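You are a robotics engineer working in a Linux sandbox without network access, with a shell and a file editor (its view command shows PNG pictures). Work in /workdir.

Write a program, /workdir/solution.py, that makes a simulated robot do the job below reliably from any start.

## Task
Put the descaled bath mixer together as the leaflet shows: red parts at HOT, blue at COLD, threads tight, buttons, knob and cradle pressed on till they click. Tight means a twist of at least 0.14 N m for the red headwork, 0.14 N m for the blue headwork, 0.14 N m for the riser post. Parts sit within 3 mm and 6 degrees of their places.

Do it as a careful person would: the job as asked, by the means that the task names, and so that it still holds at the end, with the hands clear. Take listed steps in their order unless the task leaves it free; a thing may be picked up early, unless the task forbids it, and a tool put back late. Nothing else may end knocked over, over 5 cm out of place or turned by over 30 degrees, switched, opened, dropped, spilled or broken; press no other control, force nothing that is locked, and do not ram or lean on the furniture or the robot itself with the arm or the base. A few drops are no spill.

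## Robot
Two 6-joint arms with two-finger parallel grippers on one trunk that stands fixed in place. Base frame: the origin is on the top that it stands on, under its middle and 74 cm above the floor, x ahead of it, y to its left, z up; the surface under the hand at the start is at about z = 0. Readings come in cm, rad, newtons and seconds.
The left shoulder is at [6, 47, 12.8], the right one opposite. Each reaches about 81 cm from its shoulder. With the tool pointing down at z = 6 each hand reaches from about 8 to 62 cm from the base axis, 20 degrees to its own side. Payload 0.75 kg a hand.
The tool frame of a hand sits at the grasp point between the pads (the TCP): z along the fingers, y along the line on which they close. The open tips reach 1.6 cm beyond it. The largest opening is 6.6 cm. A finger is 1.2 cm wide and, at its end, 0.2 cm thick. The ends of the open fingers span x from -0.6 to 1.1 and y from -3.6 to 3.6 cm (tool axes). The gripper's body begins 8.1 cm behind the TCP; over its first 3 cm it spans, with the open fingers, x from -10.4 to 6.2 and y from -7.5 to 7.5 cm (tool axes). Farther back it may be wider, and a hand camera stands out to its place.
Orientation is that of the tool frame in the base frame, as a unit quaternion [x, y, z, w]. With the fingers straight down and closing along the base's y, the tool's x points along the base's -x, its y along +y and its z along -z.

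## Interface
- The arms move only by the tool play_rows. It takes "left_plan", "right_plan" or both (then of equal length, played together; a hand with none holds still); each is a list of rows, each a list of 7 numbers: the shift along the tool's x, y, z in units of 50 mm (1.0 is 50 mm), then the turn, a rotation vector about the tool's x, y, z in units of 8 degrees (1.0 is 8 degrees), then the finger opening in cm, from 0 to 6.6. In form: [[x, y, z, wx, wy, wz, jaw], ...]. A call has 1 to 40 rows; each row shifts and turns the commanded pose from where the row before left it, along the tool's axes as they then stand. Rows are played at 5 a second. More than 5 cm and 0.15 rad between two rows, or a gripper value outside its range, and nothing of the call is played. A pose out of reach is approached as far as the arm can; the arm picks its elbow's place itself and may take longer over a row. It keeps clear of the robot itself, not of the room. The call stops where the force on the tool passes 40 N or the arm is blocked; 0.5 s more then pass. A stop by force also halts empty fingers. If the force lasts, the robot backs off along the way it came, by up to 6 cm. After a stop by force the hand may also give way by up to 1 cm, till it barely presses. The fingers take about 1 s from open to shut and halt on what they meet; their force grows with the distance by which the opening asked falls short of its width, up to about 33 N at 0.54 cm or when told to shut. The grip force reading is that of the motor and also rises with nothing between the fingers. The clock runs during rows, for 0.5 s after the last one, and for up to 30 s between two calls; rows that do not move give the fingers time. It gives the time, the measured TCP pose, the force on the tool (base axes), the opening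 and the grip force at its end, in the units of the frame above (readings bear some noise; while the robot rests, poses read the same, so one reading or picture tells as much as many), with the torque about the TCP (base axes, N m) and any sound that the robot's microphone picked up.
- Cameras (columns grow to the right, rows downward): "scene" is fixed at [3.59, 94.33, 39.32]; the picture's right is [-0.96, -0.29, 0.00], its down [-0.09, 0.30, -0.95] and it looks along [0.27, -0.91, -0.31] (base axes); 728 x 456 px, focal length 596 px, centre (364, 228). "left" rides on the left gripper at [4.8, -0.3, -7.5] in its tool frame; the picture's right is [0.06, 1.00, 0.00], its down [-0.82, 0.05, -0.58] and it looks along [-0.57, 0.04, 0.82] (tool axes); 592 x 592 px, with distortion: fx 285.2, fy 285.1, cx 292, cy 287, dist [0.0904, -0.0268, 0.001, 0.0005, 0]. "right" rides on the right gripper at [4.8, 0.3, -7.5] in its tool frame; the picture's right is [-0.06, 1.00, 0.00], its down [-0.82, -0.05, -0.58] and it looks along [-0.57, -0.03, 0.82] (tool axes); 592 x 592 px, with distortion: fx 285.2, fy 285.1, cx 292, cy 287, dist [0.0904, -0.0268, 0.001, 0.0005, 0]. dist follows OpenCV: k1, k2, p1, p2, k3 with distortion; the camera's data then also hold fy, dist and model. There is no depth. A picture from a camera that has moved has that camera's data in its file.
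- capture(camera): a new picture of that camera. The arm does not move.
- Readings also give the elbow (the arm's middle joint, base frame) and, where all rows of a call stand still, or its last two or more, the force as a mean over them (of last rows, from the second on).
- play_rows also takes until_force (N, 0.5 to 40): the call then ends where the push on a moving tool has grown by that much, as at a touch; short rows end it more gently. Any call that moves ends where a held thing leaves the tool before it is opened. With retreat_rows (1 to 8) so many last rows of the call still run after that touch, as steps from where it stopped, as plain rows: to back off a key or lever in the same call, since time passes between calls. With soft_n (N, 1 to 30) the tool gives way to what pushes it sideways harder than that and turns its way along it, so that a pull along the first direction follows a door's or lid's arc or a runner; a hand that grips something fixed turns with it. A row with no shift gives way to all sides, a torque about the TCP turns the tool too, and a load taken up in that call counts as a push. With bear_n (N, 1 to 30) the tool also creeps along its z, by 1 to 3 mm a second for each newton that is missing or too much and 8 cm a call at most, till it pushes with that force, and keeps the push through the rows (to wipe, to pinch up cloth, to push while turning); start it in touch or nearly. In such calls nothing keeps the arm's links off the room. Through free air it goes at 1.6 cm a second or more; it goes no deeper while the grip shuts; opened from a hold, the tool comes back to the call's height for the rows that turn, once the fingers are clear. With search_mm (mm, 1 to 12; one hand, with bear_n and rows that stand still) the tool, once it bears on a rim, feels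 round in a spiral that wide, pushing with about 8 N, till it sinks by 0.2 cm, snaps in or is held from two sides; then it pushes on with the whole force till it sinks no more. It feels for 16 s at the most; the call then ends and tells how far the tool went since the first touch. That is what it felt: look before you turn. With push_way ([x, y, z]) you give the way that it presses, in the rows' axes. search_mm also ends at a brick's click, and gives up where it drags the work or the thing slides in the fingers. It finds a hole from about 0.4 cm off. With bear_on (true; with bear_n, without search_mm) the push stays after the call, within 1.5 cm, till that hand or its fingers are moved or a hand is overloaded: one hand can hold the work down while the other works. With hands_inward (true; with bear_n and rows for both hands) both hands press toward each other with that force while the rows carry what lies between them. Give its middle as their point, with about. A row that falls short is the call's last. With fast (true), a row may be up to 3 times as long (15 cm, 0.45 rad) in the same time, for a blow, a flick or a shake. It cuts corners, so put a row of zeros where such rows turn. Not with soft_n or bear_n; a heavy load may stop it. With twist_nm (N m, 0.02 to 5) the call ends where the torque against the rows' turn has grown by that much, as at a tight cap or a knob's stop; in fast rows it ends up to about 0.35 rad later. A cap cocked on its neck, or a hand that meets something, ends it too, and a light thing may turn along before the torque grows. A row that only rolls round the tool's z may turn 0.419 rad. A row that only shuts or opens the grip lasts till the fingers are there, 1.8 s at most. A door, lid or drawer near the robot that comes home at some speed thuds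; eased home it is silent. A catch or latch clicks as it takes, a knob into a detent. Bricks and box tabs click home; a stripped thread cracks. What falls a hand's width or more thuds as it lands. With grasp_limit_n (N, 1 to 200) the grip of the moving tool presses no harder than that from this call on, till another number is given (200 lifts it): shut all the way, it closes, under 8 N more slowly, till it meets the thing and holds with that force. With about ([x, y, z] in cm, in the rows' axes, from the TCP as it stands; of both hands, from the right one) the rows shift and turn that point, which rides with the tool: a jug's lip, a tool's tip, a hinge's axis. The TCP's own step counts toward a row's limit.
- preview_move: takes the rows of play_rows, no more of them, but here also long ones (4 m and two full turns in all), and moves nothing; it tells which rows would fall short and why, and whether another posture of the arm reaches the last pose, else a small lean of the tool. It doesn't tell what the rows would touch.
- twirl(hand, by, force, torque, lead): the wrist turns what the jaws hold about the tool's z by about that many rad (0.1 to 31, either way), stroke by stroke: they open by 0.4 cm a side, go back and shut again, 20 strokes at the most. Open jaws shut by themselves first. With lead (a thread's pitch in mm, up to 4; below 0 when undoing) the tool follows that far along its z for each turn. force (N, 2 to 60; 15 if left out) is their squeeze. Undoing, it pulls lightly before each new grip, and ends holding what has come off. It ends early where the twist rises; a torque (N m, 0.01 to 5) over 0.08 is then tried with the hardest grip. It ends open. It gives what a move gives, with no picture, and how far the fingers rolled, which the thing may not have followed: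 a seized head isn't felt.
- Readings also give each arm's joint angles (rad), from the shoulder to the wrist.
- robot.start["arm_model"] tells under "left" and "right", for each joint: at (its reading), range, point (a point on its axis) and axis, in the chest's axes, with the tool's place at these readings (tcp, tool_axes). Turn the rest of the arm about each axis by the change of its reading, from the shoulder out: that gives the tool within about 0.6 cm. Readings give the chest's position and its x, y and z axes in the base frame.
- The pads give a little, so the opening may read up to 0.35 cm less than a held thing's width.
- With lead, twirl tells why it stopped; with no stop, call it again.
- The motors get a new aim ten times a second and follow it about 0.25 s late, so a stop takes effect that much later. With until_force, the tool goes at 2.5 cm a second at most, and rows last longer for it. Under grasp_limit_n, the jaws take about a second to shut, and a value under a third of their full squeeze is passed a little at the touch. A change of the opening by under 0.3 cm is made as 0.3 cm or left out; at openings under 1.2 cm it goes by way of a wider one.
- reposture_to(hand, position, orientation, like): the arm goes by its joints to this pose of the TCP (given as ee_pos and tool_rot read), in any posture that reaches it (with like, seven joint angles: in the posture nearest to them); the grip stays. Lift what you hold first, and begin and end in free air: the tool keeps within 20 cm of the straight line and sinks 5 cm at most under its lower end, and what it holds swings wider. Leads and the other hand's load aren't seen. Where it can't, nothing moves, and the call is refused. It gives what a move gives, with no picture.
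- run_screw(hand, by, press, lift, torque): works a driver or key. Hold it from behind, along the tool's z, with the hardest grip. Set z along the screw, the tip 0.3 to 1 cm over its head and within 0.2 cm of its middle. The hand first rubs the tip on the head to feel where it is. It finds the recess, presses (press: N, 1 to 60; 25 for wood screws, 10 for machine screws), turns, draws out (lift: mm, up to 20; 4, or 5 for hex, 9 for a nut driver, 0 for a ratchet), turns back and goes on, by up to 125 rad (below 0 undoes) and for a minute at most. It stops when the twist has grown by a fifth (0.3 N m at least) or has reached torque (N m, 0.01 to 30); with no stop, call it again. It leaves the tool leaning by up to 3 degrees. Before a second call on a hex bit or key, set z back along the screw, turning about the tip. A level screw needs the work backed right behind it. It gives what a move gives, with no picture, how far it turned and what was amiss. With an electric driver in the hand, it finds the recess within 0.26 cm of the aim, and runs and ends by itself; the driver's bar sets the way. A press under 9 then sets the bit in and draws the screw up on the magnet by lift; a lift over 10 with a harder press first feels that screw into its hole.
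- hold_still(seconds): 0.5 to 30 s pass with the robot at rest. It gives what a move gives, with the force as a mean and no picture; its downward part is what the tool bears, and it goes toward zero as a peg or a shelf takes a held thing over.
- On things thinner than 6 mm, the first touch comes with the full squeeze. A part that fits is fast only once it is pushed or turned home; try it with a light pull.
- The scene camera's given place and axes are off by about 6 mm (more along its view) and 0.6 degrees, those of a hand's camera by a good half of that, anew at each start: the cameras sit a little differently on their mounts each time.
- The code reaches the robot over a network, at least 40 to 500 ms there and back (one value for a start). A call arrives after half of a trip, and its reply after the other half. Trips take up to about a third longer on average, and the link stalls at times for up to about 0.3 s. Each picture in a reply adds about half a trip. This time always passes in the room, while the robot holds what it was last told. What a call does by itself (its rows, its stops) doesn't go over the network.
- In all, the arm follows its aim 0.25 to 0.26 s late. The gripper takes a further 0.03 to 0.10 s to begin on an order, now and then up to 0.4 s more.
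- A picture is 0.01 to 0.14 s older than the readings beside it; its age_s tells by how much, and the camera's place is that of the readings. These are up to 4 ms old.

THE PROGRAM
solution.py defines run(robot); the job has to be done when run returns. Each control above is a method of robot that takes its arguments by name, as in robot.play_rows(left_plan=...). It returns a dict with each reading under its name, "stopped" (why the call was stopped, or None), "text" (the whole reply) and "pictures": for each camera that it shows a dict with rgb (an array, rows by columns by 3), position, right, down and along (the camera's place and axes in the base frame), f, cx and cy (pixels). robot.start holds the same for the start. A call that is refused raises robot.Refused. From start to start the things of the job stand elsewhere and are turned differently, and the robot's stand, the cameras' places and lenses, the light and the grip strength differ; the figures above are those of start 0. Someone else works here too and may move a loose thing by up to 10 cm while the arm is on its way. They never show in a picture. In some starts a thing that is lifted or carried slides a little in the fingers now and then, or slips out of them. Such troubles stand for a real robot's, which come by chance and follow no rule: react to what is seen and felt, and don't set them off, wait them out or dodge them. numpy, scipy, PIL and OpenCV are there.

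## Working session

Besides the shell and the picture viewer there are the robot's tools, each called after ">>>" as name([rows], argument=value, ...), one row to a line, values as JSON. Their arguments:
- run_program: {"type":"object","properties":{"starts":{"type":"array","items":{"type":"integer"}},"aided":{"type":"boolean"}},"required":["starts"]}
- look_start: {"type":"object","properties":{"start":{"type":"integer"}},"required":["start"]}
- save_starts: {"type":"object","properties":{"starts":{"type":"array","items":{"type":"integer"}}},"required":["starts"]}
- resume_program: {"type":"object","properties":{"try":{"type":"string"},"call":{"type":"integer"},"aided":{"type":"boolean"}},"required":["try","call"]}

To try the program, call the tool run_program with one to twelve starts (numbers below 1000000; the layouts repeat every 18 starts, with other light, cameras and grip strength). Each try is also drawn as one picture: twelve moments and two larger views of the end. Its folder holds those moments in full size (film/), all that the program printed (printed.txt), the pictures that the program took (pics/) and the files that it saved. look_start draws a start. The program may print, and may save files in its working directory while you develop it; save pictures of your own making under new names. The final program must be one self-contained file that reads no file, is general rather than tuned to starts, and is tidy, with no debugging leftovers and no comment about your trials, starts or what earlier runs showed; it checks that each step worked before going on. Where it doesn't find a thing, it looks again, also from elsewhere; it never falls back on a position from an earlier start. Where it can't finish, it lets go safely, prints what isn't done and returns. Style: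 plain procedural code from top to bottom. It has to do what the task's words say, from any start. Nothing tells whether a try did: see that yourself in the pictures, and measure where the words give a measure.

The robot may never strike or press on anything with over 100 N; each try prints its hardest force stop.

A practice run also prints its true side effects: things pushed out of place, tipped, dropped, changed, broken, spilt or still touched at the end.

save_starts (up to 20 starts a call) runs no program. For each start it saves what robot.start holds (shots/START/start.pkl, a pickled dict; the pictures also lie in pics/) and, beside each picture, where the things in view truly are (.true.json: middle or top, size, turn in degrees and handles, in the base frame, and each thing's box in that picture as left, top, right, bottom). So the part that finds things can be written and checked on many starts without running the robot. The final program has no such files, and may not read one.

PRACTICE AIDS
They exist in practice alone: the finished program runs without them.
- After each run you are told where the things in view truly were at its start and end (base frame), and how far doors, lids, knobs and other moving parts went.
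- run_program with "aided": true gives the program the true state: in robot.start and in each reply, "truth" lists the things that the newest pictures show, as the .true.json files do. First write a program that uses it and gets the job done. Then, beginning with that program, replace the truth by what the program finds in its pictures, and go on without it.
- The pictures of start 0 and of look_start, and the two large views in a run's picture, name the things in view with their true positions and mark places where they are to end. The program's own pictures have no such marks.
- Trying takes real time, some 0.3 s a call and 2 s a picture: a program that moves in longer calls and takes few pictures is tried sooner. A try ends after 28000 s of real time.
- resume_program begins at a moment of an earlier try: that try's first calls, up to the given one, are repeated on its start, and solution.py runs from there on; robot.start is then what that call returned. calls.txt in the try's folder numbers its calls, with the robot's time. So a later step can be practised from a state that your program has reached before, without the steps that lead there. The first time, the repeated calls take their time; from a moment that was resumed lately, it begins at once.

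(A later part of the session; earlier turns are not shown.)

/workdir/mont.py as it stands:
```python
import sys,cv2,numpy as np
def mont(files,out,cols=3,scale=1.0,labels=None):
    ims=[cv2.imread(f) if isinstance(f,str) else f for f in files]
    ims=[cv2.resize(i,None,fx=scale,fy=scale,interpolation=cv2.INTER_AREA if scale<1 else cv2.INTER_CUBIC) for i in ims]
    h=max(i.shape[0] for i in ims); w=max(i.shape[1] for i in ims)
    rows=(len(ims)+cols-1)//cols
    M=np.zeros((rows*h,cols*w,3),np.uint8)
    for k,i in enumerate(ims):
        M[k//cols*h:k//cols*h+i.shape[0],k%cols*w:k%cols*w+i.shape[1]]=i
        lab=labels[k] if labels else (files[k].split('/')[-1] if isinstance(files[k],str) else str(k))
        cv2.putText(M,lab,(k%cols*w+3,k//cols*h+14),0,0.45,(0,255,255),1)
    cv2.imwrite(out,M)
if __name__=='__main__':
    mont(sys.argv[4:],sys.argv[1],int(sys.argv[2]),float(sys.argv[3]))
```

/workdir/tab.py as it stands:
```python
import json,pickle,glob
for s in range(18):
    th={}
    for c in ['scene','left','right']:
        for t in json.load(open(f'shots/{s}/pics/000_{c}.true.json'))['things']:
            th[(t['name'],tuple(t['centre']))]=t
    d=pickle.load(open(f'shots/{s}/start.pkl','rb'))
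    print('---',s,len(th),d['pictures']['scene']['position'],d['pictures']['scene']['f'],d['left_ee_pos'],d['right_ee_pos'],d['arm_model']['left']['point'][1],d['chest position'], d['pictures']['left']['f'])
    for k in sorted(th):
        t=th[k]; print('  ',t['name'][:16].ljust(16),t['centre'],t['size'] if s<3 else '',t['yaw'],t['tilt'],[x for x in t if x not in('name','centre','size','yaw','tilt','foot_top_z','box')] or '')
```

View /workdir/v/a.png

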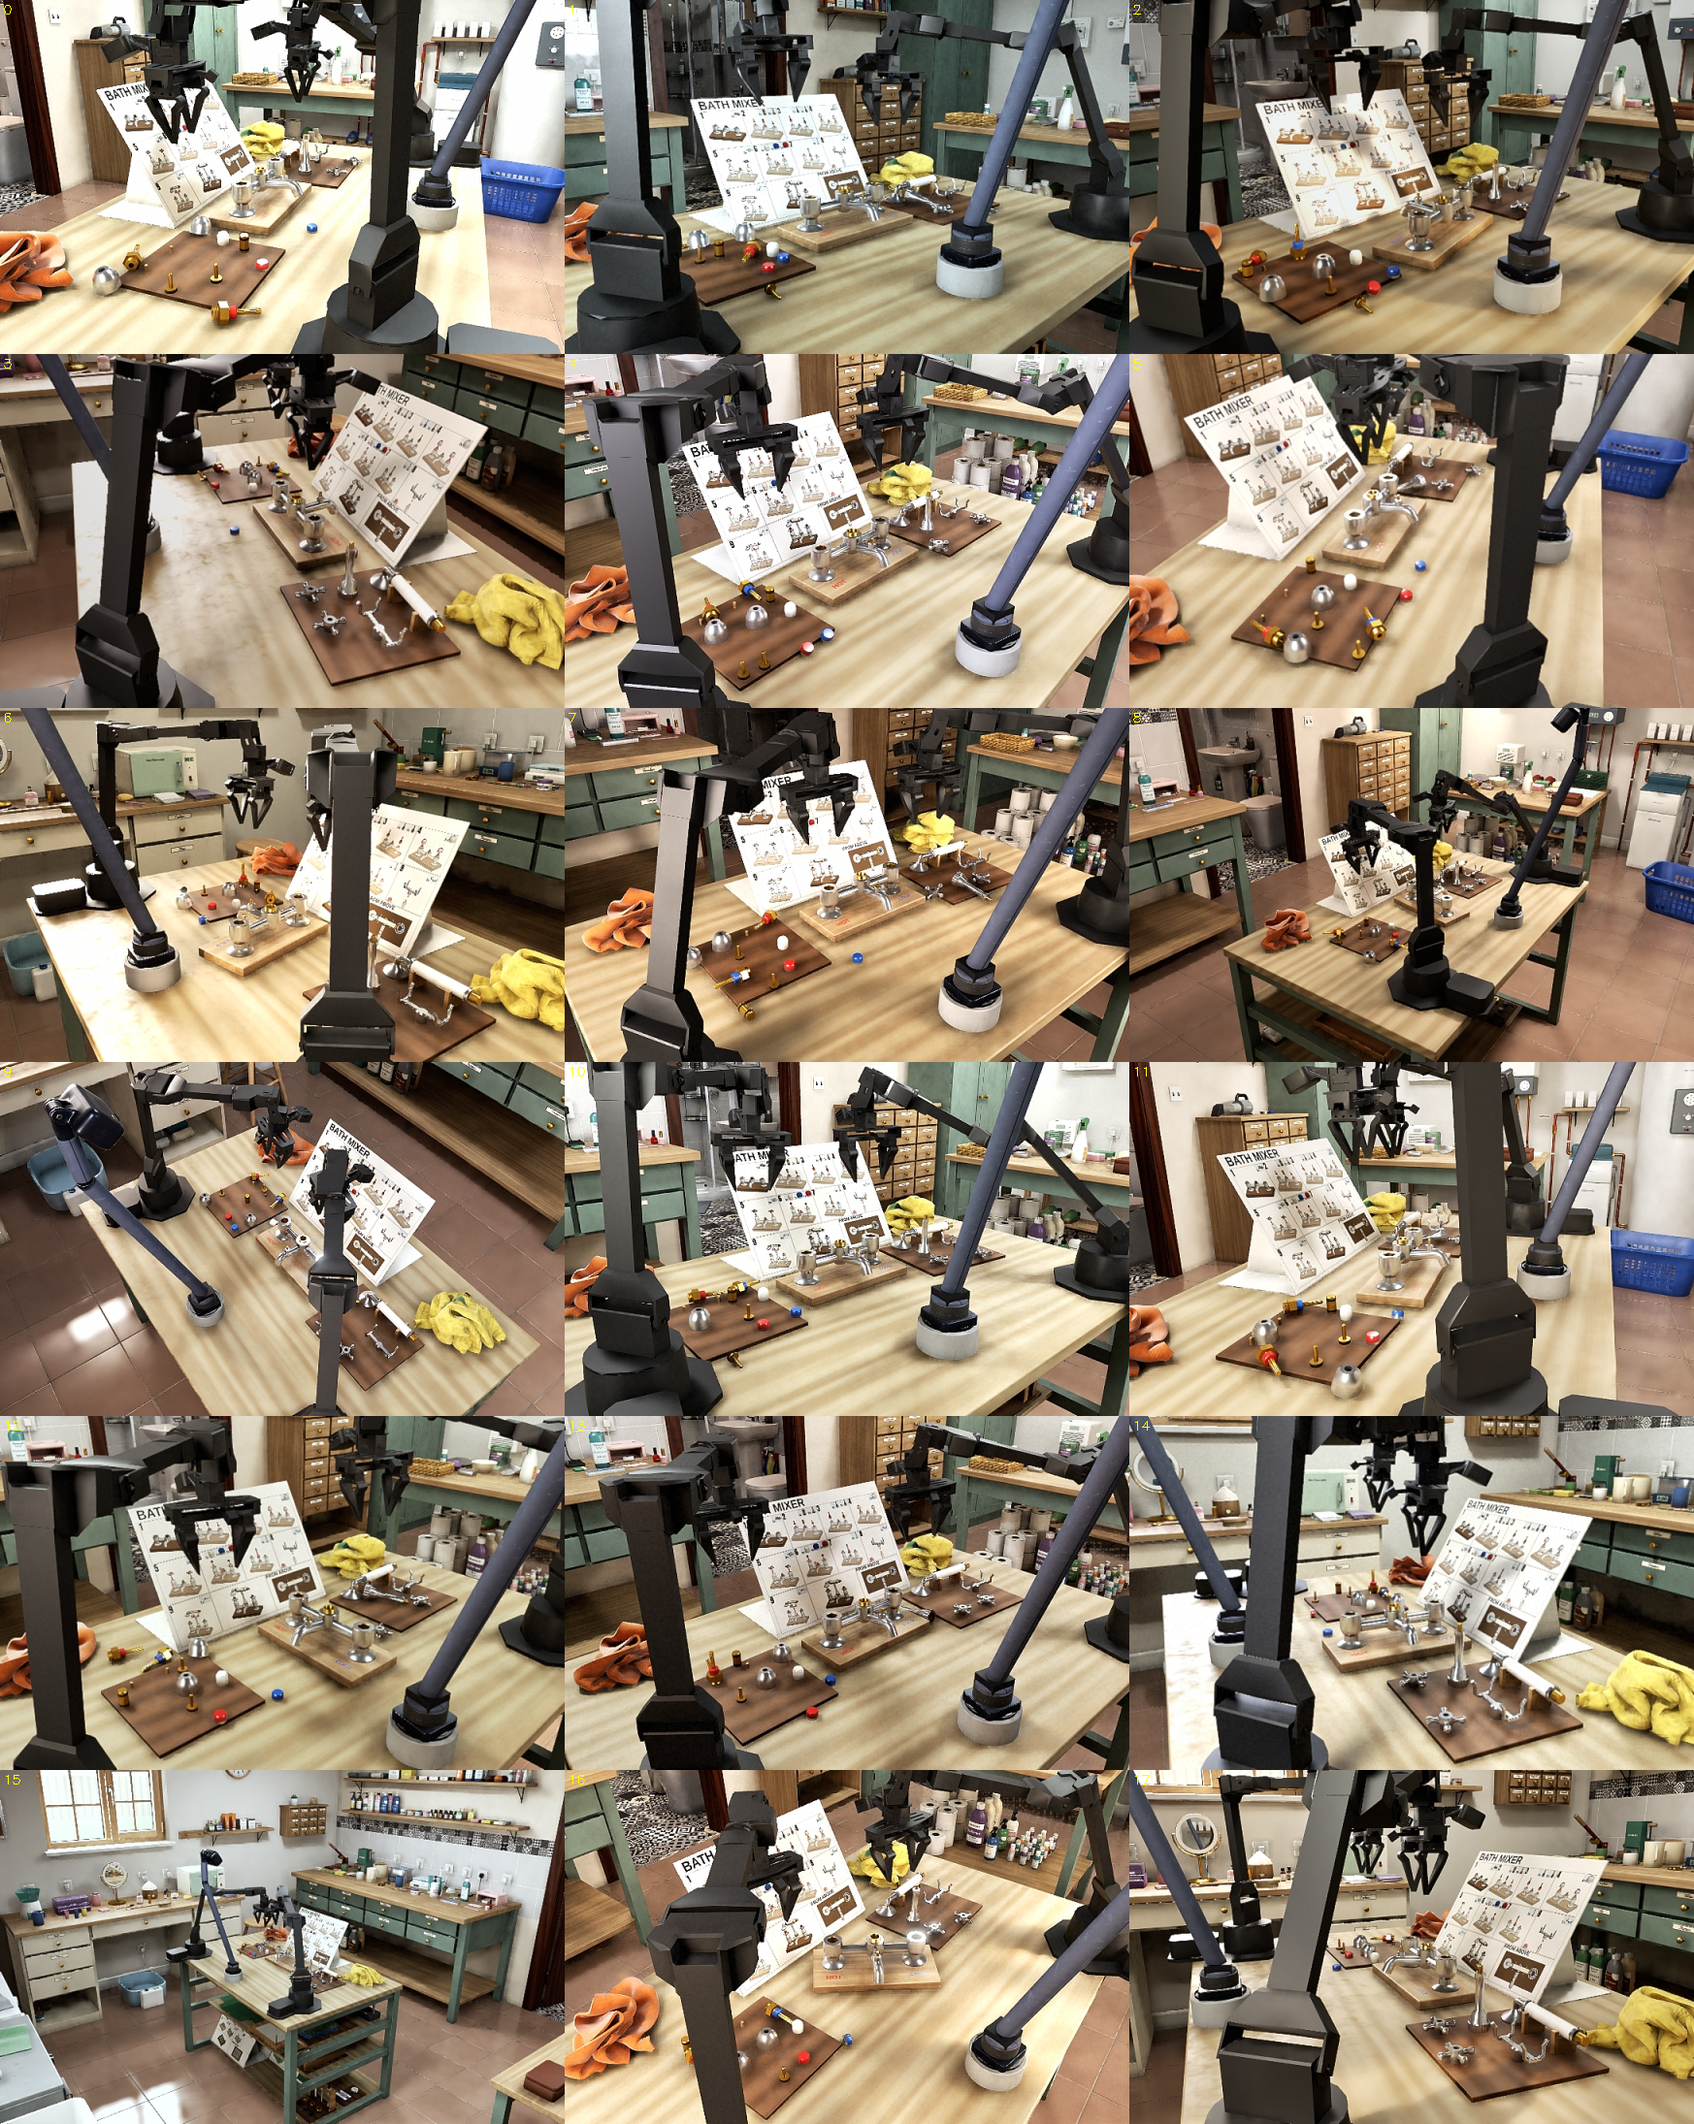

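```bash
cd /workdir; cat > base0.py <<'E'
import numpy as np, time, pickle, os, sys
from scipy.spatial.transform import Rotation as Rot
np.set_printoptions(precision=2,suppress=True,linewidth=160)
DOWN=np.array([[-1.,0,0],[0,1,0],[0,0,-1]])
def rz(a): return Rot.from_rotvec([0,0,np.radians(a)]).as_matrix()
def ry(a): return Rot.from_rotvec([0,np.radians(a),0]).as_matrix()
def rx(a): return Rot.from_rotvec([np.radians(a),0,0]).as_matrix()
class S: pass
def init(robot):
    S.robot=robot; S.r=robot.start; S.jaw={'left':6.6,'right':6.6}
def pose(h,r=None):
    r=r or S.r
    return np.array(r[h+'_ee_pos']),Rot.from_quat(r[h+'_tool_rot']).as_matrix()
def rows_to(p0,R0,p1,R1,jaw,step=3.0,rstep=0.12):
    rv=Rot.from_matrix(R0.T@R1).as_rotvec()
    n=max(1,int(np.ceil(np.linalg.norm(p1-p0)/step)),int(np.ceil(np.linalg.norm(rv)/rstep)))
    rows=[]
    for i in range(n):
        R=R0@Rot.from_rotvec(rv*i/n).as_matrix()
        rows.append(list(R.T@(p1-p0)/n/5)+list(np.degrees(rv)/n/8)+[jaw])
    return rows
def play(h,rows,**k):
    S.r=S.robot.play_rows(**{h+'_plan':[[float(x) for x in r] for r in rows]},**k); return S.r
def go(h,p,R,**k):
    p0,R0=pose(h); p=np.array(p,float)
    r=play(h,rows_to(p0,R0,p,R,S.jaw[h]),**k)
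    p1,R1=pose(h)
    print('go',h,p,'err',p1-p,np.degrees(Rot.from_matrix(R1@R.T).as_rotvec()),'F',r[h+'_ft_force'],r['stopped'],list(r.get('pictures',{})))
    return r
E
cat base0.py > solution.py; cat >> solution.py <<'E'
def run(robot):
    init(robot)
    print(os.getcwd(),os.listdir('.'),sys.version,os.path.exists('/workdir/base0.py'))
    print([a for a in dir(robot) if not a.startswith('_')])
    print(list(robot.start))
    h='right'
    r=go(h,[38,0,25],ry(-25)@DOWN); print(r['text']); print(list(r))
    for k in range(3):
        p0,_=pose(h); play(h,[[0,0,0,0,0,0,6.6]]); print(pose(h)[0]-p0)
    for y in (6,-4,-14):
        for x,z in ((50,22),(46,14)):
            go(h,[x,y,z],ry(-20)@DOWN)
            r=robot.capture(camera=h)
    print(r['text'],list(r))
    print(r.get('truth'))
E
```

```text
(no output)
```

>>> run_program(starts=[0], aided=true)

```text
start 0: the program ran to its end; ended at 11 s after 16 calls; force stops 0; side effects: none; picture: runs/003_start0/film.png
truly, at the start (base frame, cm): bath mixer body middle [33.8, 4.1, 4.6], turned -94.0 degrees; washer jumper middle [31.7, 36.3, 2.3], turned -176.0 degrees; bell shroud middle [47.2, 42.3, 2.0], turned -56.0 degrees; washer jumper middle [36.9, 40.8, 2.3], turned -4.0 degrees; bell shroud middle [42.0, 20.7, 2.2], turned 9.0 degrees; diverter piston middle [31.2, 25.8, 2.4], turned -102.0 degrees; cross handle middle [23.8, -20.8, 1.8], turned -172.0 degrees; cross handle middle [21.1, -31.8, 1.8], turned -76.0 degrees; shower handset middle [39.0, -26.5, 3.4], turned -94.0 degrees; red headwork middle [25.4, 43.2, 1.1], turned 128.0 degrees; red index button middle [26.2, 30.5, 1.5], turned 33.0 degrees; blue headwork middle [47.1, 34.9, 2.1], turned -26.0 degrees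; blue index button middle [22.2, 12.6, 0.7], turned -145.0 degrees; diverter knob middle [35.9, 24.3, 1.9], turned 179.0 degrees; riser post middle [32.0, -19.4, 6.2], turned -94.0 degrees; handset cradle middle [31.2, -30.9, 3.1], turned -94.0 degrees
truly, at the end (base frame, cm): bath mixer body middle [33.8, 4.1, 4.6], turned -94.0 degrees; washer jumper middle [31.7, 36.3, 2.3], turned -176.0 degrees; bell shroud middle [47.2, 42.3, 2.0], turned -56.0 degrees; washer jumper middle [36.9, 40.8, 2.3], turned -4.0 degrees; bell shroud middle [42.0, 20.7, 2.2], turned 9.0 degrees; diverter piston middle [31.2, 25.8, 2.4], turned -102.0 degrees; cross handle middle [23.8, -20.8, 1.8], turned -172.0 degrees; cross handle middle [21.1, -31.8, 1.8], turned -76.0 degrees; shower handset middle [39.0, -26.5, 3.4], turned -94.0 degrees; red headwork middle [25.4, 43.2, 1.1], turned 128.0 degrees; red index button middle [26.2, 30.5, 1.5], turned 33.0 degrees; blue headwork middle [47.1, 34.9, 2.1], turned -26.0 degrees; blue index button middle [22.2, 12.6, 0.7], turned -145.0 degrees; diverter knob middle [35.9, 24.3, 1.9], turned 179.0 degrees; riser post middle [32.0, -19.4, 6.2], turned -94.0 degrees; handset cradle middle [31.2, -30.9, 3.1], turned -94.0 degrees
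 ] F [0.1, 0.6, 1.3] None []
go right [46. -4. 14.] err [-0.13  0.15 -1.44] [-1.11  0.77 -0.31] F [4.6, 5.9, 1.7] None []
go right [ 50. -14.  22.] err [ 0.32 -0.17 -1.15] [-0.49  1.36  0.15] F [0.4, 0.4, -2.4] None []
go right [ 46. -14.  14.] err [0.27 0.06 0.68] [ 0.6  -0.51 -0.13] F [6.1, 5.2, 0.2] None []
taken ['stopped', 'text', 'taken', 'truth', 'pictures']
[{'name': 'bath mixer body', 'centre': [33.8, 4.1, 4.6], 'size': [27.0, 15.2, 9.2], 'yaw': -94.0, 'tilt': 0, 'foot_top_z': [0.0, 9.3]}, {'name': 'washer jumper', 'centre': [31.7, 36.3, 2.3], 'size': [1.8, 1.8, 3.0], 'yaw': -176.0, 'tilt': 0, 'foot_top_z': [0.8, 3.8]}, {'name': 'bell shroud', 'centre': [47.2, 42.3, 2.0], 'size': [4.1, 4.1, 3.1], 'yaw': -56.0, 'tilt': 13, 'foot_top_z': [-0.1, 4.1]}, {'name': 'washer jumper', 'centre': [36.9, 40.8, 2.3], 'size': [1.8, 1.8, 3.0], 'yaw': -4.0, 'tilt': 0, 'foot_top_z': [0.8, 3.8]}, {'name': 'bell shroud', 'centre': [42.0, 20.7, 2.2], 'size': [4.1, 4.1, 3.1], 'yaw': 9.0, 'tilt': 21, 'foot_top_z': [-0.2, 4.5]}, {'name': 'diverter piston', 'centre': [31.2, 25.8, 2.4], 'size': [1.6, 1.6, 3.2], 'yaw': -102.0, 'tilt': 0, 'foot_top_z': [0.8, 4.0]}, {'name': 'cross handle', 'centre': [23.8, -20.8, 1.8], 'size': [5.6, 5.6, 2.0], 'yaw': -172.0, 'tilt': 0, 'foot_top_z': [0.8, 2.8]}, {'name': 'cross handle', 'centre': [21.1, -31.8, 1.8], 'size': [5.6, 5.6, 2.0], 'yaw': -76.0, 'tilt': 0, 'foot_top_z': [0.8, 2.8]}, {'name': 'shower handset', 'centre': [39.0, -26.5, 3.4], 'size': [19.9, 5.2, 4.7], 'yaw': -94.0, 'tilt': 6, 'foot_top_z': [0.8, 6.0]}, {'name': 'red headwork', 'centre': [25.4, 43.2, 1.1], 'size': [2.6, 3.0, 6.8], 'yaw': 128.0, 'tilt': 98, 'foot_top_z': [-1.3, 3.5]}, {'name': 'red index button', 'centre': [26.2, 30.5, 1.5], 'size': [2.1, 2.1, 1.4], 'yaw': 33.0, 'tilt':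 0, 'foot_top_z': [0.8, 2.2]}, {'name': 'blue headwork', 'centre': [47.1, 34.9, 2.1], 'size': [2.6, 3.0, 6.8], 'yaw': -26.0, 'tilt': 90, 'foot_top_z': [0.8, 3.4]}, {'name': 'blue index button', 'centre': [22.2, 12.6, 0.7], 'size': [2.1, 2.1, 1.4], 'yaw': -145.0, 'tilt': 0, 'foot_top_z': [0.0, 1.4]}, {'name': 'diverter knob', 'centre': [35.9, 24.3, 1.9], 'size': [2.1, 2.1, 2.2], 'yaw': 179.0, 'tilt': 0, 'foot_top_z': [0.8, 3.0]}, {'name': 'riser post', 'centre': [32.0, -19.4, 6.2], 'size': [3.6, 3.6, 10.7], 'yaw': -94.0, 'tilt': 0, 'foot_top_z': [0.8, 11.5]}, {'name': 'handset cradle', 'centre': [31.2, -30.9, 3.1], 'size': [8.2, 4.5, 4.6], 'yaw': -94.0, 'tilt': 0, 'foot_top_z': [0.8, 5.4]}]
```

```bash
cd /workdir; ls -R runs/003_start0; cut -c1-900 runs/003_start0/printed.txt | head -45; cat runs/003_start0/calls.txt | cut -c1-200
```

```text
runs/003_start0:
calls.txt
film
film.png
pics
printed.txt
solution.py

runs/003_start0/film:
00_0s.png
01_0s.png
02_5s.png
03_5s.png
04_5s.png
05_5s.png
06_11s.png
07_11s.png
08_11s.png
09_11s.png
10_11s.png
11_11s.png

runs/003_start0/pics:
000_left.json
000_left.png
000_right.json
000_right.png
000_scene.json
000_scene.png
006_right.json
006_right.png
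009_right.json
009_right.png
011_right.json
011_right.png
013_right.json
013_right.png
015_right.json
015_right.png
018_right.json
018_right.png
/workdir/runs/003_start0 ['.link', 'solution.py', 'printed.txt', 'pics'] 3.13.15 (main, Aug  5 2026, 12:25:43) [GCC 15.3.0] True
['Refused', 'start']
['stopped', 'text', 'time', 'left_ee_pos', 'left_tool_rot', 'left_ft_force', 'left_torque', 'left_opening', 'left_grasp_force', 'left_joint angles', 'left_elbow', 'right_ee_pos', 'right_tool_rot', 'right_ft_force', 'right_torque', 'right_opening', 'right_grasp_force', 'right_joint angles', 'right_elbow', 'chest position', 'chest axes', 'truth', 'pictures', 'arm_model']
go right [38.  0. 25.] err [-0.32 -0.38  0.23] [ 0.05  0.76 -0.22] F [-1.6, -3.7, -1.0] None []
time: 1.4
left_ee_pos: [39.71, 30.62, 23.07]
left_tool_rot: [-0.001, 1.0, 0.004, -0.004]
left_ft_force: [-0.3, 0.8, -1.3]
left_torque: [-0.06, -0.07, 0.01]
left_opening: 6.6
left_grasp_force: 0.2
left_joint angles: [0.454, 0.059, 0.0, 1.491, -0.003, 1.604, 0.454]
left_elbow: [12.89, 43.61, 42.4]
right_ee_pos: [37.68, -0.38, 25.23]
right_tool_rot: [0.002, 0.978, 0.0, 0.21]
right_ft_force: [-1.6, -3.7, -1.0]
right_torque: [-0.04, 0.09, -0.02]
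right_opening: 6.6
right_grasp_force: 0.1
right_joint angles: [1.105, 0.806, 0.0, 0.271, -0.389, 1.845, 0.958]
right_elbow: [17.61, -24.01, 29.3]
right joints allow a turn about the tool's z of: [0.698, 0.0]
chest position: [0.0, -0.03, 12.78]
chest axes: [[1.0, 0.0, 0.0], [0.0, 1.0, 0.0], [0.0, 0.0, 1.0]]
['stopped', 'text', 'time', 'left_ee_pos', 'left_tool_rot', 'left_ft_force', 'left_torque', 'left_opening', 'left_grasp_force', 'left_joint angles', 'left_elbow', 'right_ee_pos', 'right_tool_rot', 'right_ft_force', 'right_torque', 'right_opening', 'right_grasp_force', 'right_joint angles', 'right_elbow', "right joints allow a turn about the tool's z of", 'chest position', 'chest axes', 'truth', 'pictures']
[0.08 0.01 0.08]
[0. 0. 0.]
[0. 0. 0.]
go right [50.  6. 22.] err [-12.24  -6.37   3.31] [ 0.15 -4.49 -0.21] F [-0.9, -3.1, -0.9] None []
go right [46.  6. 14.] err [-7.83 -5.86 10.84] [ 0.77 -4.96  0.25] F [-0.4, 0.0, 1.0] None []
go right [50. -4. 22.] err [-10.34   3.36   2.24] [ 0.56 -4.13  0.1 ] F [0.1, 0.6, 1.3] None []
go right [46. -4. 14.] err [-0.13  0.15 -1.44] [-1.11  0.77 -0.31] F [4.6, 5.9, 1.7] None []
go right [ 50. -14.  22.] err [ 0.32 -0.17 -1.15] [-0.49  1.36  0.15] F [0.4, 0.4, -2.4] None []
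go right [ 46. -14.  14.] err [0.27 0.06 0.68] [ 0.6  -0.51 -0.13] F [6.1, 5.2, 0.2] None []
taken ['stopped', 'text', 'taken', 'truth', 'pictures']
[{'name': 'bath mixer body', 'centre': [33.8, 4.1, 4.6], 'size': [27.0, 15.2, 9.2], 'yaw': -94.0, 'tilt': 0, 'foot_top_z': [0.0, 9.3]}, {'name': 'washer jumper', 'centre': [31.7, 36.3, 2.3], 'size': [1.8, 1.8, 3.0], 'yaw': -176.0, 'tilt': 0, 'foot_top_z': [0.8, 3.8]}, {'name': 'bell shroud', 'centre': [47.2, 42.3, 2.0], 'size': [4.1, 4.1, 3.1], 'yaw': -56.0, 'tilt': 13, 'foot_top_z': [-0.1, 4.1]}, {'name': 'washer jumper', 'centre': [36.9, 40.8, 2.3], 'size': [1.8, 1.8, 3.0], 'yaw': -4.0, 'tilt': 0, 'foot_top_z': [0.8, 3.8]}, {'name': 'bell shroud', 'centre': [42.0, 20.7, 2.2], 'size': [4.1, 4.1, 3.1], 'yaw': 9.0, 'tilt': 21, 'foot_top_z': [-0.2, 4.5]}, {'name': 'diverter piston', 'centre': [31.2, 25.8, 2.4], 'size': [1.6, 1.6, 3.2], 'yaw': -102.0, 'tilt': 0, 'foot_top_z': [0.8, 4.0]}, {'name': 'cross handle', 'centre': [23.8, -20.8, 1.8], 'size': [5.6, 5.6, 2.0], 'yaw': -172.0, 'tilt': 
1 1.4 s play_rows
2 2.1 s play_rows
3 2.9 s play_rows
4 3.6 s play_rows
5 4.4 s play_rows
6 4.4 s capture
7 5.2 s play_rows
8 5.3 s capture
9 6.1 s play_rows
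10 6.1 s capture
11 7.7 s play_rows
12 7.8 s capture
13 9.3 s play_rows
14 9.4 s capture
15 10.6 s play_rows
16 10.6 s capture
```

```bash
cd /workdir; python3 - <<'E'
from mont import *
ims=[cv2.imread(f'runs/003_start0/pics/{s:03d}_right.png')[::-1,::-1].copy() for s in (11,13,15,18)]
mont(ims,'v/a.png',2,1.5)
E
```

```text
(no output)
```

View /workdir/v/a.png

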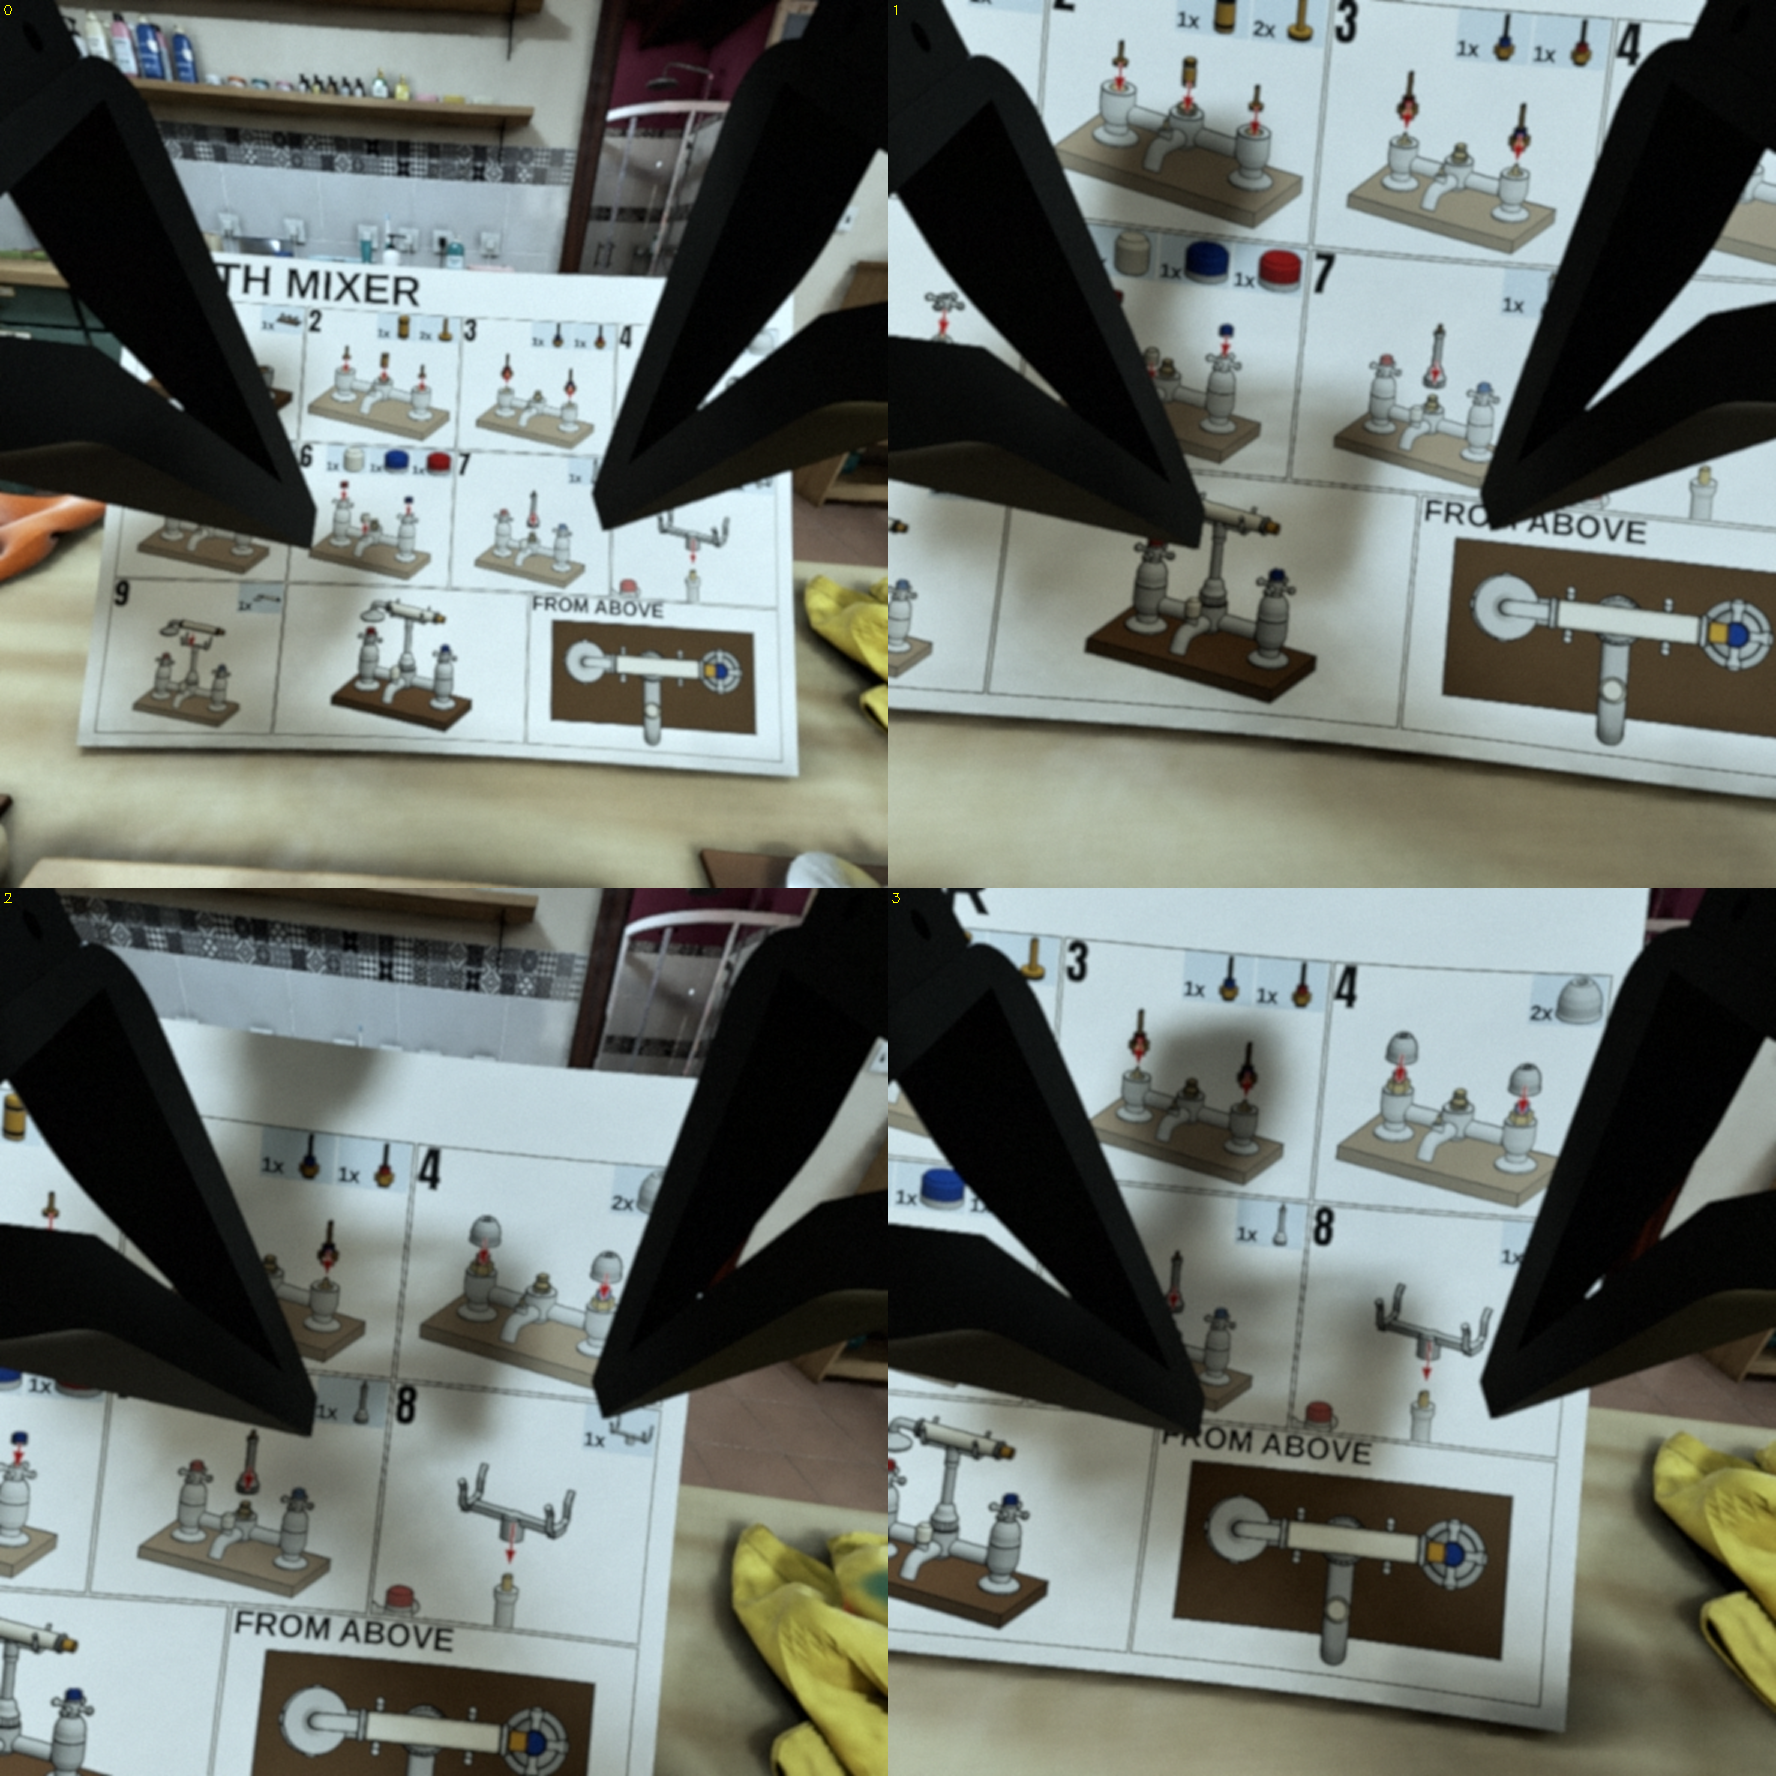

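```bash
cd /workdir; which gcc cc g++ clang; python3 -c "import numpy; numpy.show_config()" | grep -i -A3 '"blas"'; lscpu | grep -E 'Model name|Flags' | cut -c1-1500
cat > kin0.py <<'E'
import numpy as np
from scipy.spatial.transform import Rotation as Rot
def fk_model(m,q):
    R=np.eye(3); t=np.zeros(3)
    for i in range(7):
        a=np.array(m['axis'][i]); 
        if not a.any(): continue
        Ri=Rot.from_rotvec(a/np.linalg.norm(a)*(q[i]-m['at'][i])).as_matrix(); p=np.array(m['point'][i])
        t=R@(p-Ri@p)+t; R=R@Ri
    return R@np.array(m['tcp'])+t,R@np.array(m['tool_axes']).T
E
python3 - <<'E'
import pickle,numpy as np
from kin0 import *
np.set_printoptions(precision=3,suppress=True)
for s in (0,1,5):
  d=pickle.load(open(f'shots/{s}/start.pkl','rb'))
  for h in ('left','right'):
    m=d['arm_model'][h]; p,R=fk_model(m,np.zeros(7)); print(h,p,R.ravel())
    mm=dict(m)
    for j in (3,4,5,6):
        mm['tcp']=m['point'][j]; q=np.zeros(7); q[j:]=m['at'][j:]
        print('   ',j,fk_model(mm,q)[0],end='')
    print()
E
cat base0.py > solution.py; cat >> solution.py <<'E'
def run(robot):
    init(robot)
    h='left'
    def step(row,n=1,**k):
        p0,R0=pose(h); q0=np.array(S.r[h+'_joint angles']); t0=S.r['time']
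        play(h,[list(row)+[6.6]]*n,**k); p1,R1=pose(h)
        print(row,n,'d',R0.T@(p1-p0),np.degrees(Rot.from_matrix(R0.T@R1).as_rotvec()),'dq',(np.array(S.r[h+'_joint angles'])-q0)*1000,'F',S.r[h+'_ft_force'],round(S.r['time']-t0,2))
    go(h,[33,12,18],DOWN)
    for ax in range(3):
        for sg in (1,-1):
            for k in range(8):
                row=[0]*6; row[ax]=sg*0.02; step(row)
    for ax in range(3):
        for sg in (1,-1,1,-1):
            row=[0]*6; row[ax]=sg*0.2; step(row,2)
    for ax in range(3,6):
        for sg in (1,1,1,-1,-1,-1):
            row=[0]*6; row[ax]=sg*0.125; step(row)
E
```

```text
    "blas": {
      "name": "scipy-openblas",
      "found": true,
      "version": "0.3.30",
left [11.938 47.003 79.967] [ 1.     0.001 -0.001 -0.001  1.     0.     0.001  0.     1.   ]
    3 [11.957 47.005 30.002]    4 [11.96  47.001 49.998]    5 [11.956 46.999 59.996]    6 [11.951 46.999 70.467]
right [ 11.953 -46.992  79.979] [ 1.    -0.001 -0.001  0.001  1.     0.     0.001 -0.     1.   ]
    3 [ 11.95  -46.996  30.005]    4 [ 11.955 -46.998  50.008]    5 [ 11.957 -46.995  60.007]    6 [ 11.962 -46.996  70.478]
left [11.948 46.995 79.973] [ 1.     0.001 -0.001 -0.001  1.    -0.     0.001  0.     1.   ]
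    3 [11.952 46.999 29.999]    4 [11.95  46.996 50.002]    5 [11.953 47.002 60.002]    6 [11.955 46.998 70.473]
right [ 11.961 -46.998  79.973] [ 1.    -0.001 -0.001  0.001  1.     0.     0.001 -0.     1.   ]
    3 [ 11.957 -46.996  30.007]    4 [ 11.965 -46.998  50.008]    5 [ 11.969 -47.005  60.001]    6 [ 11.966 -46.995  70.472]
left [11.94  47.005 79.971] [ 1.     0.001 -0.001 -0.001  1.     0.     0.001 -0.     1.   ]
    3 [11.955 46.995 30.002]    4 [11.952 47.002 50.   ]    5 [11.956 46.998 60.   ]    6 [11.953 46.997 70.471]
right [ 11.948 -47.     79.971] [ 1.    -0.001 -0.001  0.001  1.    -0.     0.001  0.     1.   ]
    3 [ 11.956 -47.005  30.003]    4 [ 11.96  -46.997  50.005]    5 [ 11.96  -46.998  59.999]    6 [ 11.955 -47.002  70.47 ]which: no gcc in (/usr/local/sbin:/usr/local/bin:/usr/sbin:/usr/bin:/sbin:/bin)
which: no cc in (/usr/local/sbin:/usr/local/bin:/usr/sbin:/usr/bin:/sbin:/bin)
which: no g++ in (/usr/local/sbin:/usr/local/bin:/usr/sbin:/usr/bin:/sbin:/bin)
which: no clang in (/usr/local/sbin:/usr/local/bin:/usr/sbin:/usr/bin:/sbin:/bin)
numpy/__config__.py:155: UserWarning: Install `pyyaml` for better output
  warnings.warn("Install `pyyaml` for better output", stacklevel=1)
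bash: lscpu: command not found
```

>>> run_program(starts=[0])

```text
start 0: the program ran to its end; ended at 63 s after 79 calls; force stops 0; side effects: none; picture: runs/004_start0/film.png
truly, at the start (base frame, cm): bath mixer body middle [33.8, 4.1, 4.6], turned -94.0 degrees; washer jumper middle [31.7, 36.3, 2.3], turned -176.0 degrees; bell shroud middle [47.2, 42.3, 2.0], turned -56.0 degrees; washer jumper middle [36.9, 40.8, 2.3], turned -4.0 degrees; bell shroud middle [42.0, 20.7, 2.2], turned 9.0 degrees; diverter piston middle [31.2, 25.8, 2.4], turned -102.0 degrees; cross handle middle [23.8, -20.8, 1.8], turned -172.0 degrees; cross handle middle [21.1, -31.8, 1.8], turned -76.0 degrees; shower handset middle [39.0, -26.5, 3.4], turned -94.0 degrees; red headwork middle [25.4, 43.2, 1.1], turned 128.0 degrees; red index button middle [26.2, 30.5, 1.5], turned 33.0 degrees; blue headwork middle [47.1, 34.9, 2.1], turned -26.0 degrees; blue index button middle [22.2, 12.6, 0.7], turned -145.0 degrees; diverter knob middle [35.9, 24.3, 1.9], turned 179.0 degrees; riser post middle [32.0, -19.4, 6.2], turned -94.0 degrees; handset cradle middle [31.2, -30.9, 3.1], turned -94.0 degrees
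truly, at the end (base frame, cm): bath mixer body middle [33.8, 4.1, 4.6], turned -94.0 degrees; washer jumper middle [31.7, 36.3, 2.3], turned -176.0 degrees; bell shroud middle [47.2, 42.3, 2.0], turned -56.0 degrees; washer jumper middle [36.9, 40.8, 2.3], turned -4.0 degrees; bell shroud middle [42.0, 20.7, 2.2], turned 9.0 degrees; diverter piston middle [31.2, 25.8, 2.4], turned -102.0 degrees; cross handle middle [23.8, -20.8, 1.8], turned -172.0 degrees; cross handle middle [21.1, -31.8, 1.8], turned -76.0 degrees; shower handset middle [39.0, -26.5, 3.4], turned -94.0 degrees; red headwork middle [25.4, 43.2, 1.1], turned 128.0 degrees; red index button middle [26.2, 30.5, 1.5], turned 33.0 degrees; blue headwork middle [47.1, 34.9, 2.1], turned -26.0 degrees; blue index button middle [22.2, 12.6, 0.7], turned -145.0 degrees; diverter knob middle [35.9, 24.3, 1.9], turned 179.0 degrees; riser post middle [32.0, -19.4, 6.2], turned -94.0 degrees; handset cradle middle [31.2, -30.9, 3.1], turned -94.0 degrees
0] 2 d [-0.14 -0.16  1.14] [ 0.69 -0.46 -0.  ] dq [  0.  -2.   0.  39.   0. -54.   0.] F [1.3, -0.3, 1.9] 0.9
[0, 0, -0.2, 0, 0, 0] 2 d [ 0.12  0.14 -1.16] [-0.8   0.46  0.  ] dq [  0.   2.   0. -40.   0.  54.   0.] F [-2.0, 3.8, -1.9] 1.0
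[0, 0, 0, 0.125, 0, 0] 1 d [-0.1  -0.2  -0.02] [ 0.69 -0.34 -0.  ] dq [  0.   0.   0.   0.   1. -10.   0.] F [0.8, -2.5, 1.3] 0.7
[0, 0, 0, 0.125, 0, 0] 1 d [ 0.07 -0.14  0.45] [ 0.8   0.69 -0.  ] dq [ -4.   0.   0.  15.  16. -21.  -5.] F [2.0, -4.5, 0.6] 0.8
[0, 0, 0, 0.125, 0, 0] 1 d [-0.06 -0.07  0.21] [0.46 0.   0.  ] dq [ -3.   0.   0.   7.   7. -12.  -6.] F [3.2, -4.3, 0.9] 0.7
[0, 0, 0, -0.125, 0, 0] 1 d [-0.02  0.09 -0.  ] [-0.23  0.    0.11] dq [ 0.  0.  0.  0. -4.  3.  0.] F [1.2, -1.3, -0.6] 0.8
[0, 0, 0, -0.125, 0, 0] 1 d [ 0.05  0.27 -0.21] [-0.92  0.   -0.  ] dq [  2.   0.   0.  -7. -12.  19.   4.] F [-1.2, 1.4, -2.0] 0.7
[0, 0, 0, -0.125, 0, 0] 1 d [-0.01  0.02 -0.33] [-0.46 -0.46 -0.  ] dq [  3.   0.   0. -12.  -8.  14.   3.] F [-1.6, 3.9, -1.9] 0.9
[0, 0, 0, 0, 0.125, 0] 1 d [ 0.14 -0.01 -0.29] [-0.11  0.46  0.  ] dq [ 0.  0.  0. -9.  6. 14.  0.] F [-2.4, 3.6, -1.7] 0.7
[0, 0, 0, 0, 0.125, 0] 1 d [ 0.09 -0.07 -0.19] [0.  0.8 0. ] dq [ -2.   5.   0. -14.  11.  18.  -3.] F [-4.1, 4.1, -2.3] 0.8
[0, 0, 0, 0, 0.125, 0] 1 d [ 0.05 -0.04 -0.05] [0.12 1.15 0.  ] dq [ -7.   9.   0. -14.  16.  17.  -7.] F [-3.0, 4.6, -2.2] 0.7
[0, 0, 0, 0, -0.125, 0] 1 d [-0.2   0.05  0.05] [-0.   -0.46 -0.  ] dq [ 0.  0.  0.  0. -7. -7.  0.] F [-0.6, -0.5, -0.2] 0.8
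[0, 0, 0, 0, -0.125, 0] 1 d [-0.17 -0.1   0.04] [-0.23 -1.03 -0.01] dq [  6.   0.   0.   4. -16. -10.   7.] F [1.1, -2.5, 1.8] 0.7
[0, 0, 0, 0, -0.125, 0] 1 d [ 0.   -0.05  0.53] [-0.23 -0.69 -0.  ] dq [  7.   0.   0.  16. -12. -21.   7.] F [2.6, -2.7, 1.4] 0.8
[0, 0, 0, 0, 0, 0.125] 1 d [0.02 0.02 0.05] [-0.   -0.    0.69] dq [  0.   0.   0.   3.   0.  -2. -12.] F [1.0, -2.7, 0.7] 0.7
[0, 0, 0, 0, 0, 0.125] 1 d [0.01 0.01 0.  ] [-0.12 -0.    0.69] dq [  0.   0.   0.   0.   0.   2. -14.] F [0.9, -1.4, -0.5] 0.8
[0, 0, 0, 0, 0, 0.125] 1 d [0.01 0.01 0.  ] [0.   0.11 1.15] dq [  0.   0.   0.   0.   0.   0. -18.] F [2.4, -1.7, 0.4] 0.8
[0, 0, 0, 0, 0, -0.125] 1 d [0. 0. 0.] [-0.   -0.11 -0.46] dq [0. 0. 0. 0. 0. 0. 7.] F [0.8, -1.5, -0.2] 0.7
[0, 0, 0, 0, 0, -0.125] 1 d [0. 0. 0.] [ 0.    0.01 -0.92] dq [ 0.  0.  0.  0.  0.  0. 16.] F [1.7, -1.0, -0.6] 0.7
[0, 0, 0, 0, 0, -0.125] 1 d [0. 0. 0.] [ 0.    0.01 -0.92] dq [ 0.  0.  0.  0.  0.  0. 17.] F [1.9, -2.2, 0.2] 0.8
```

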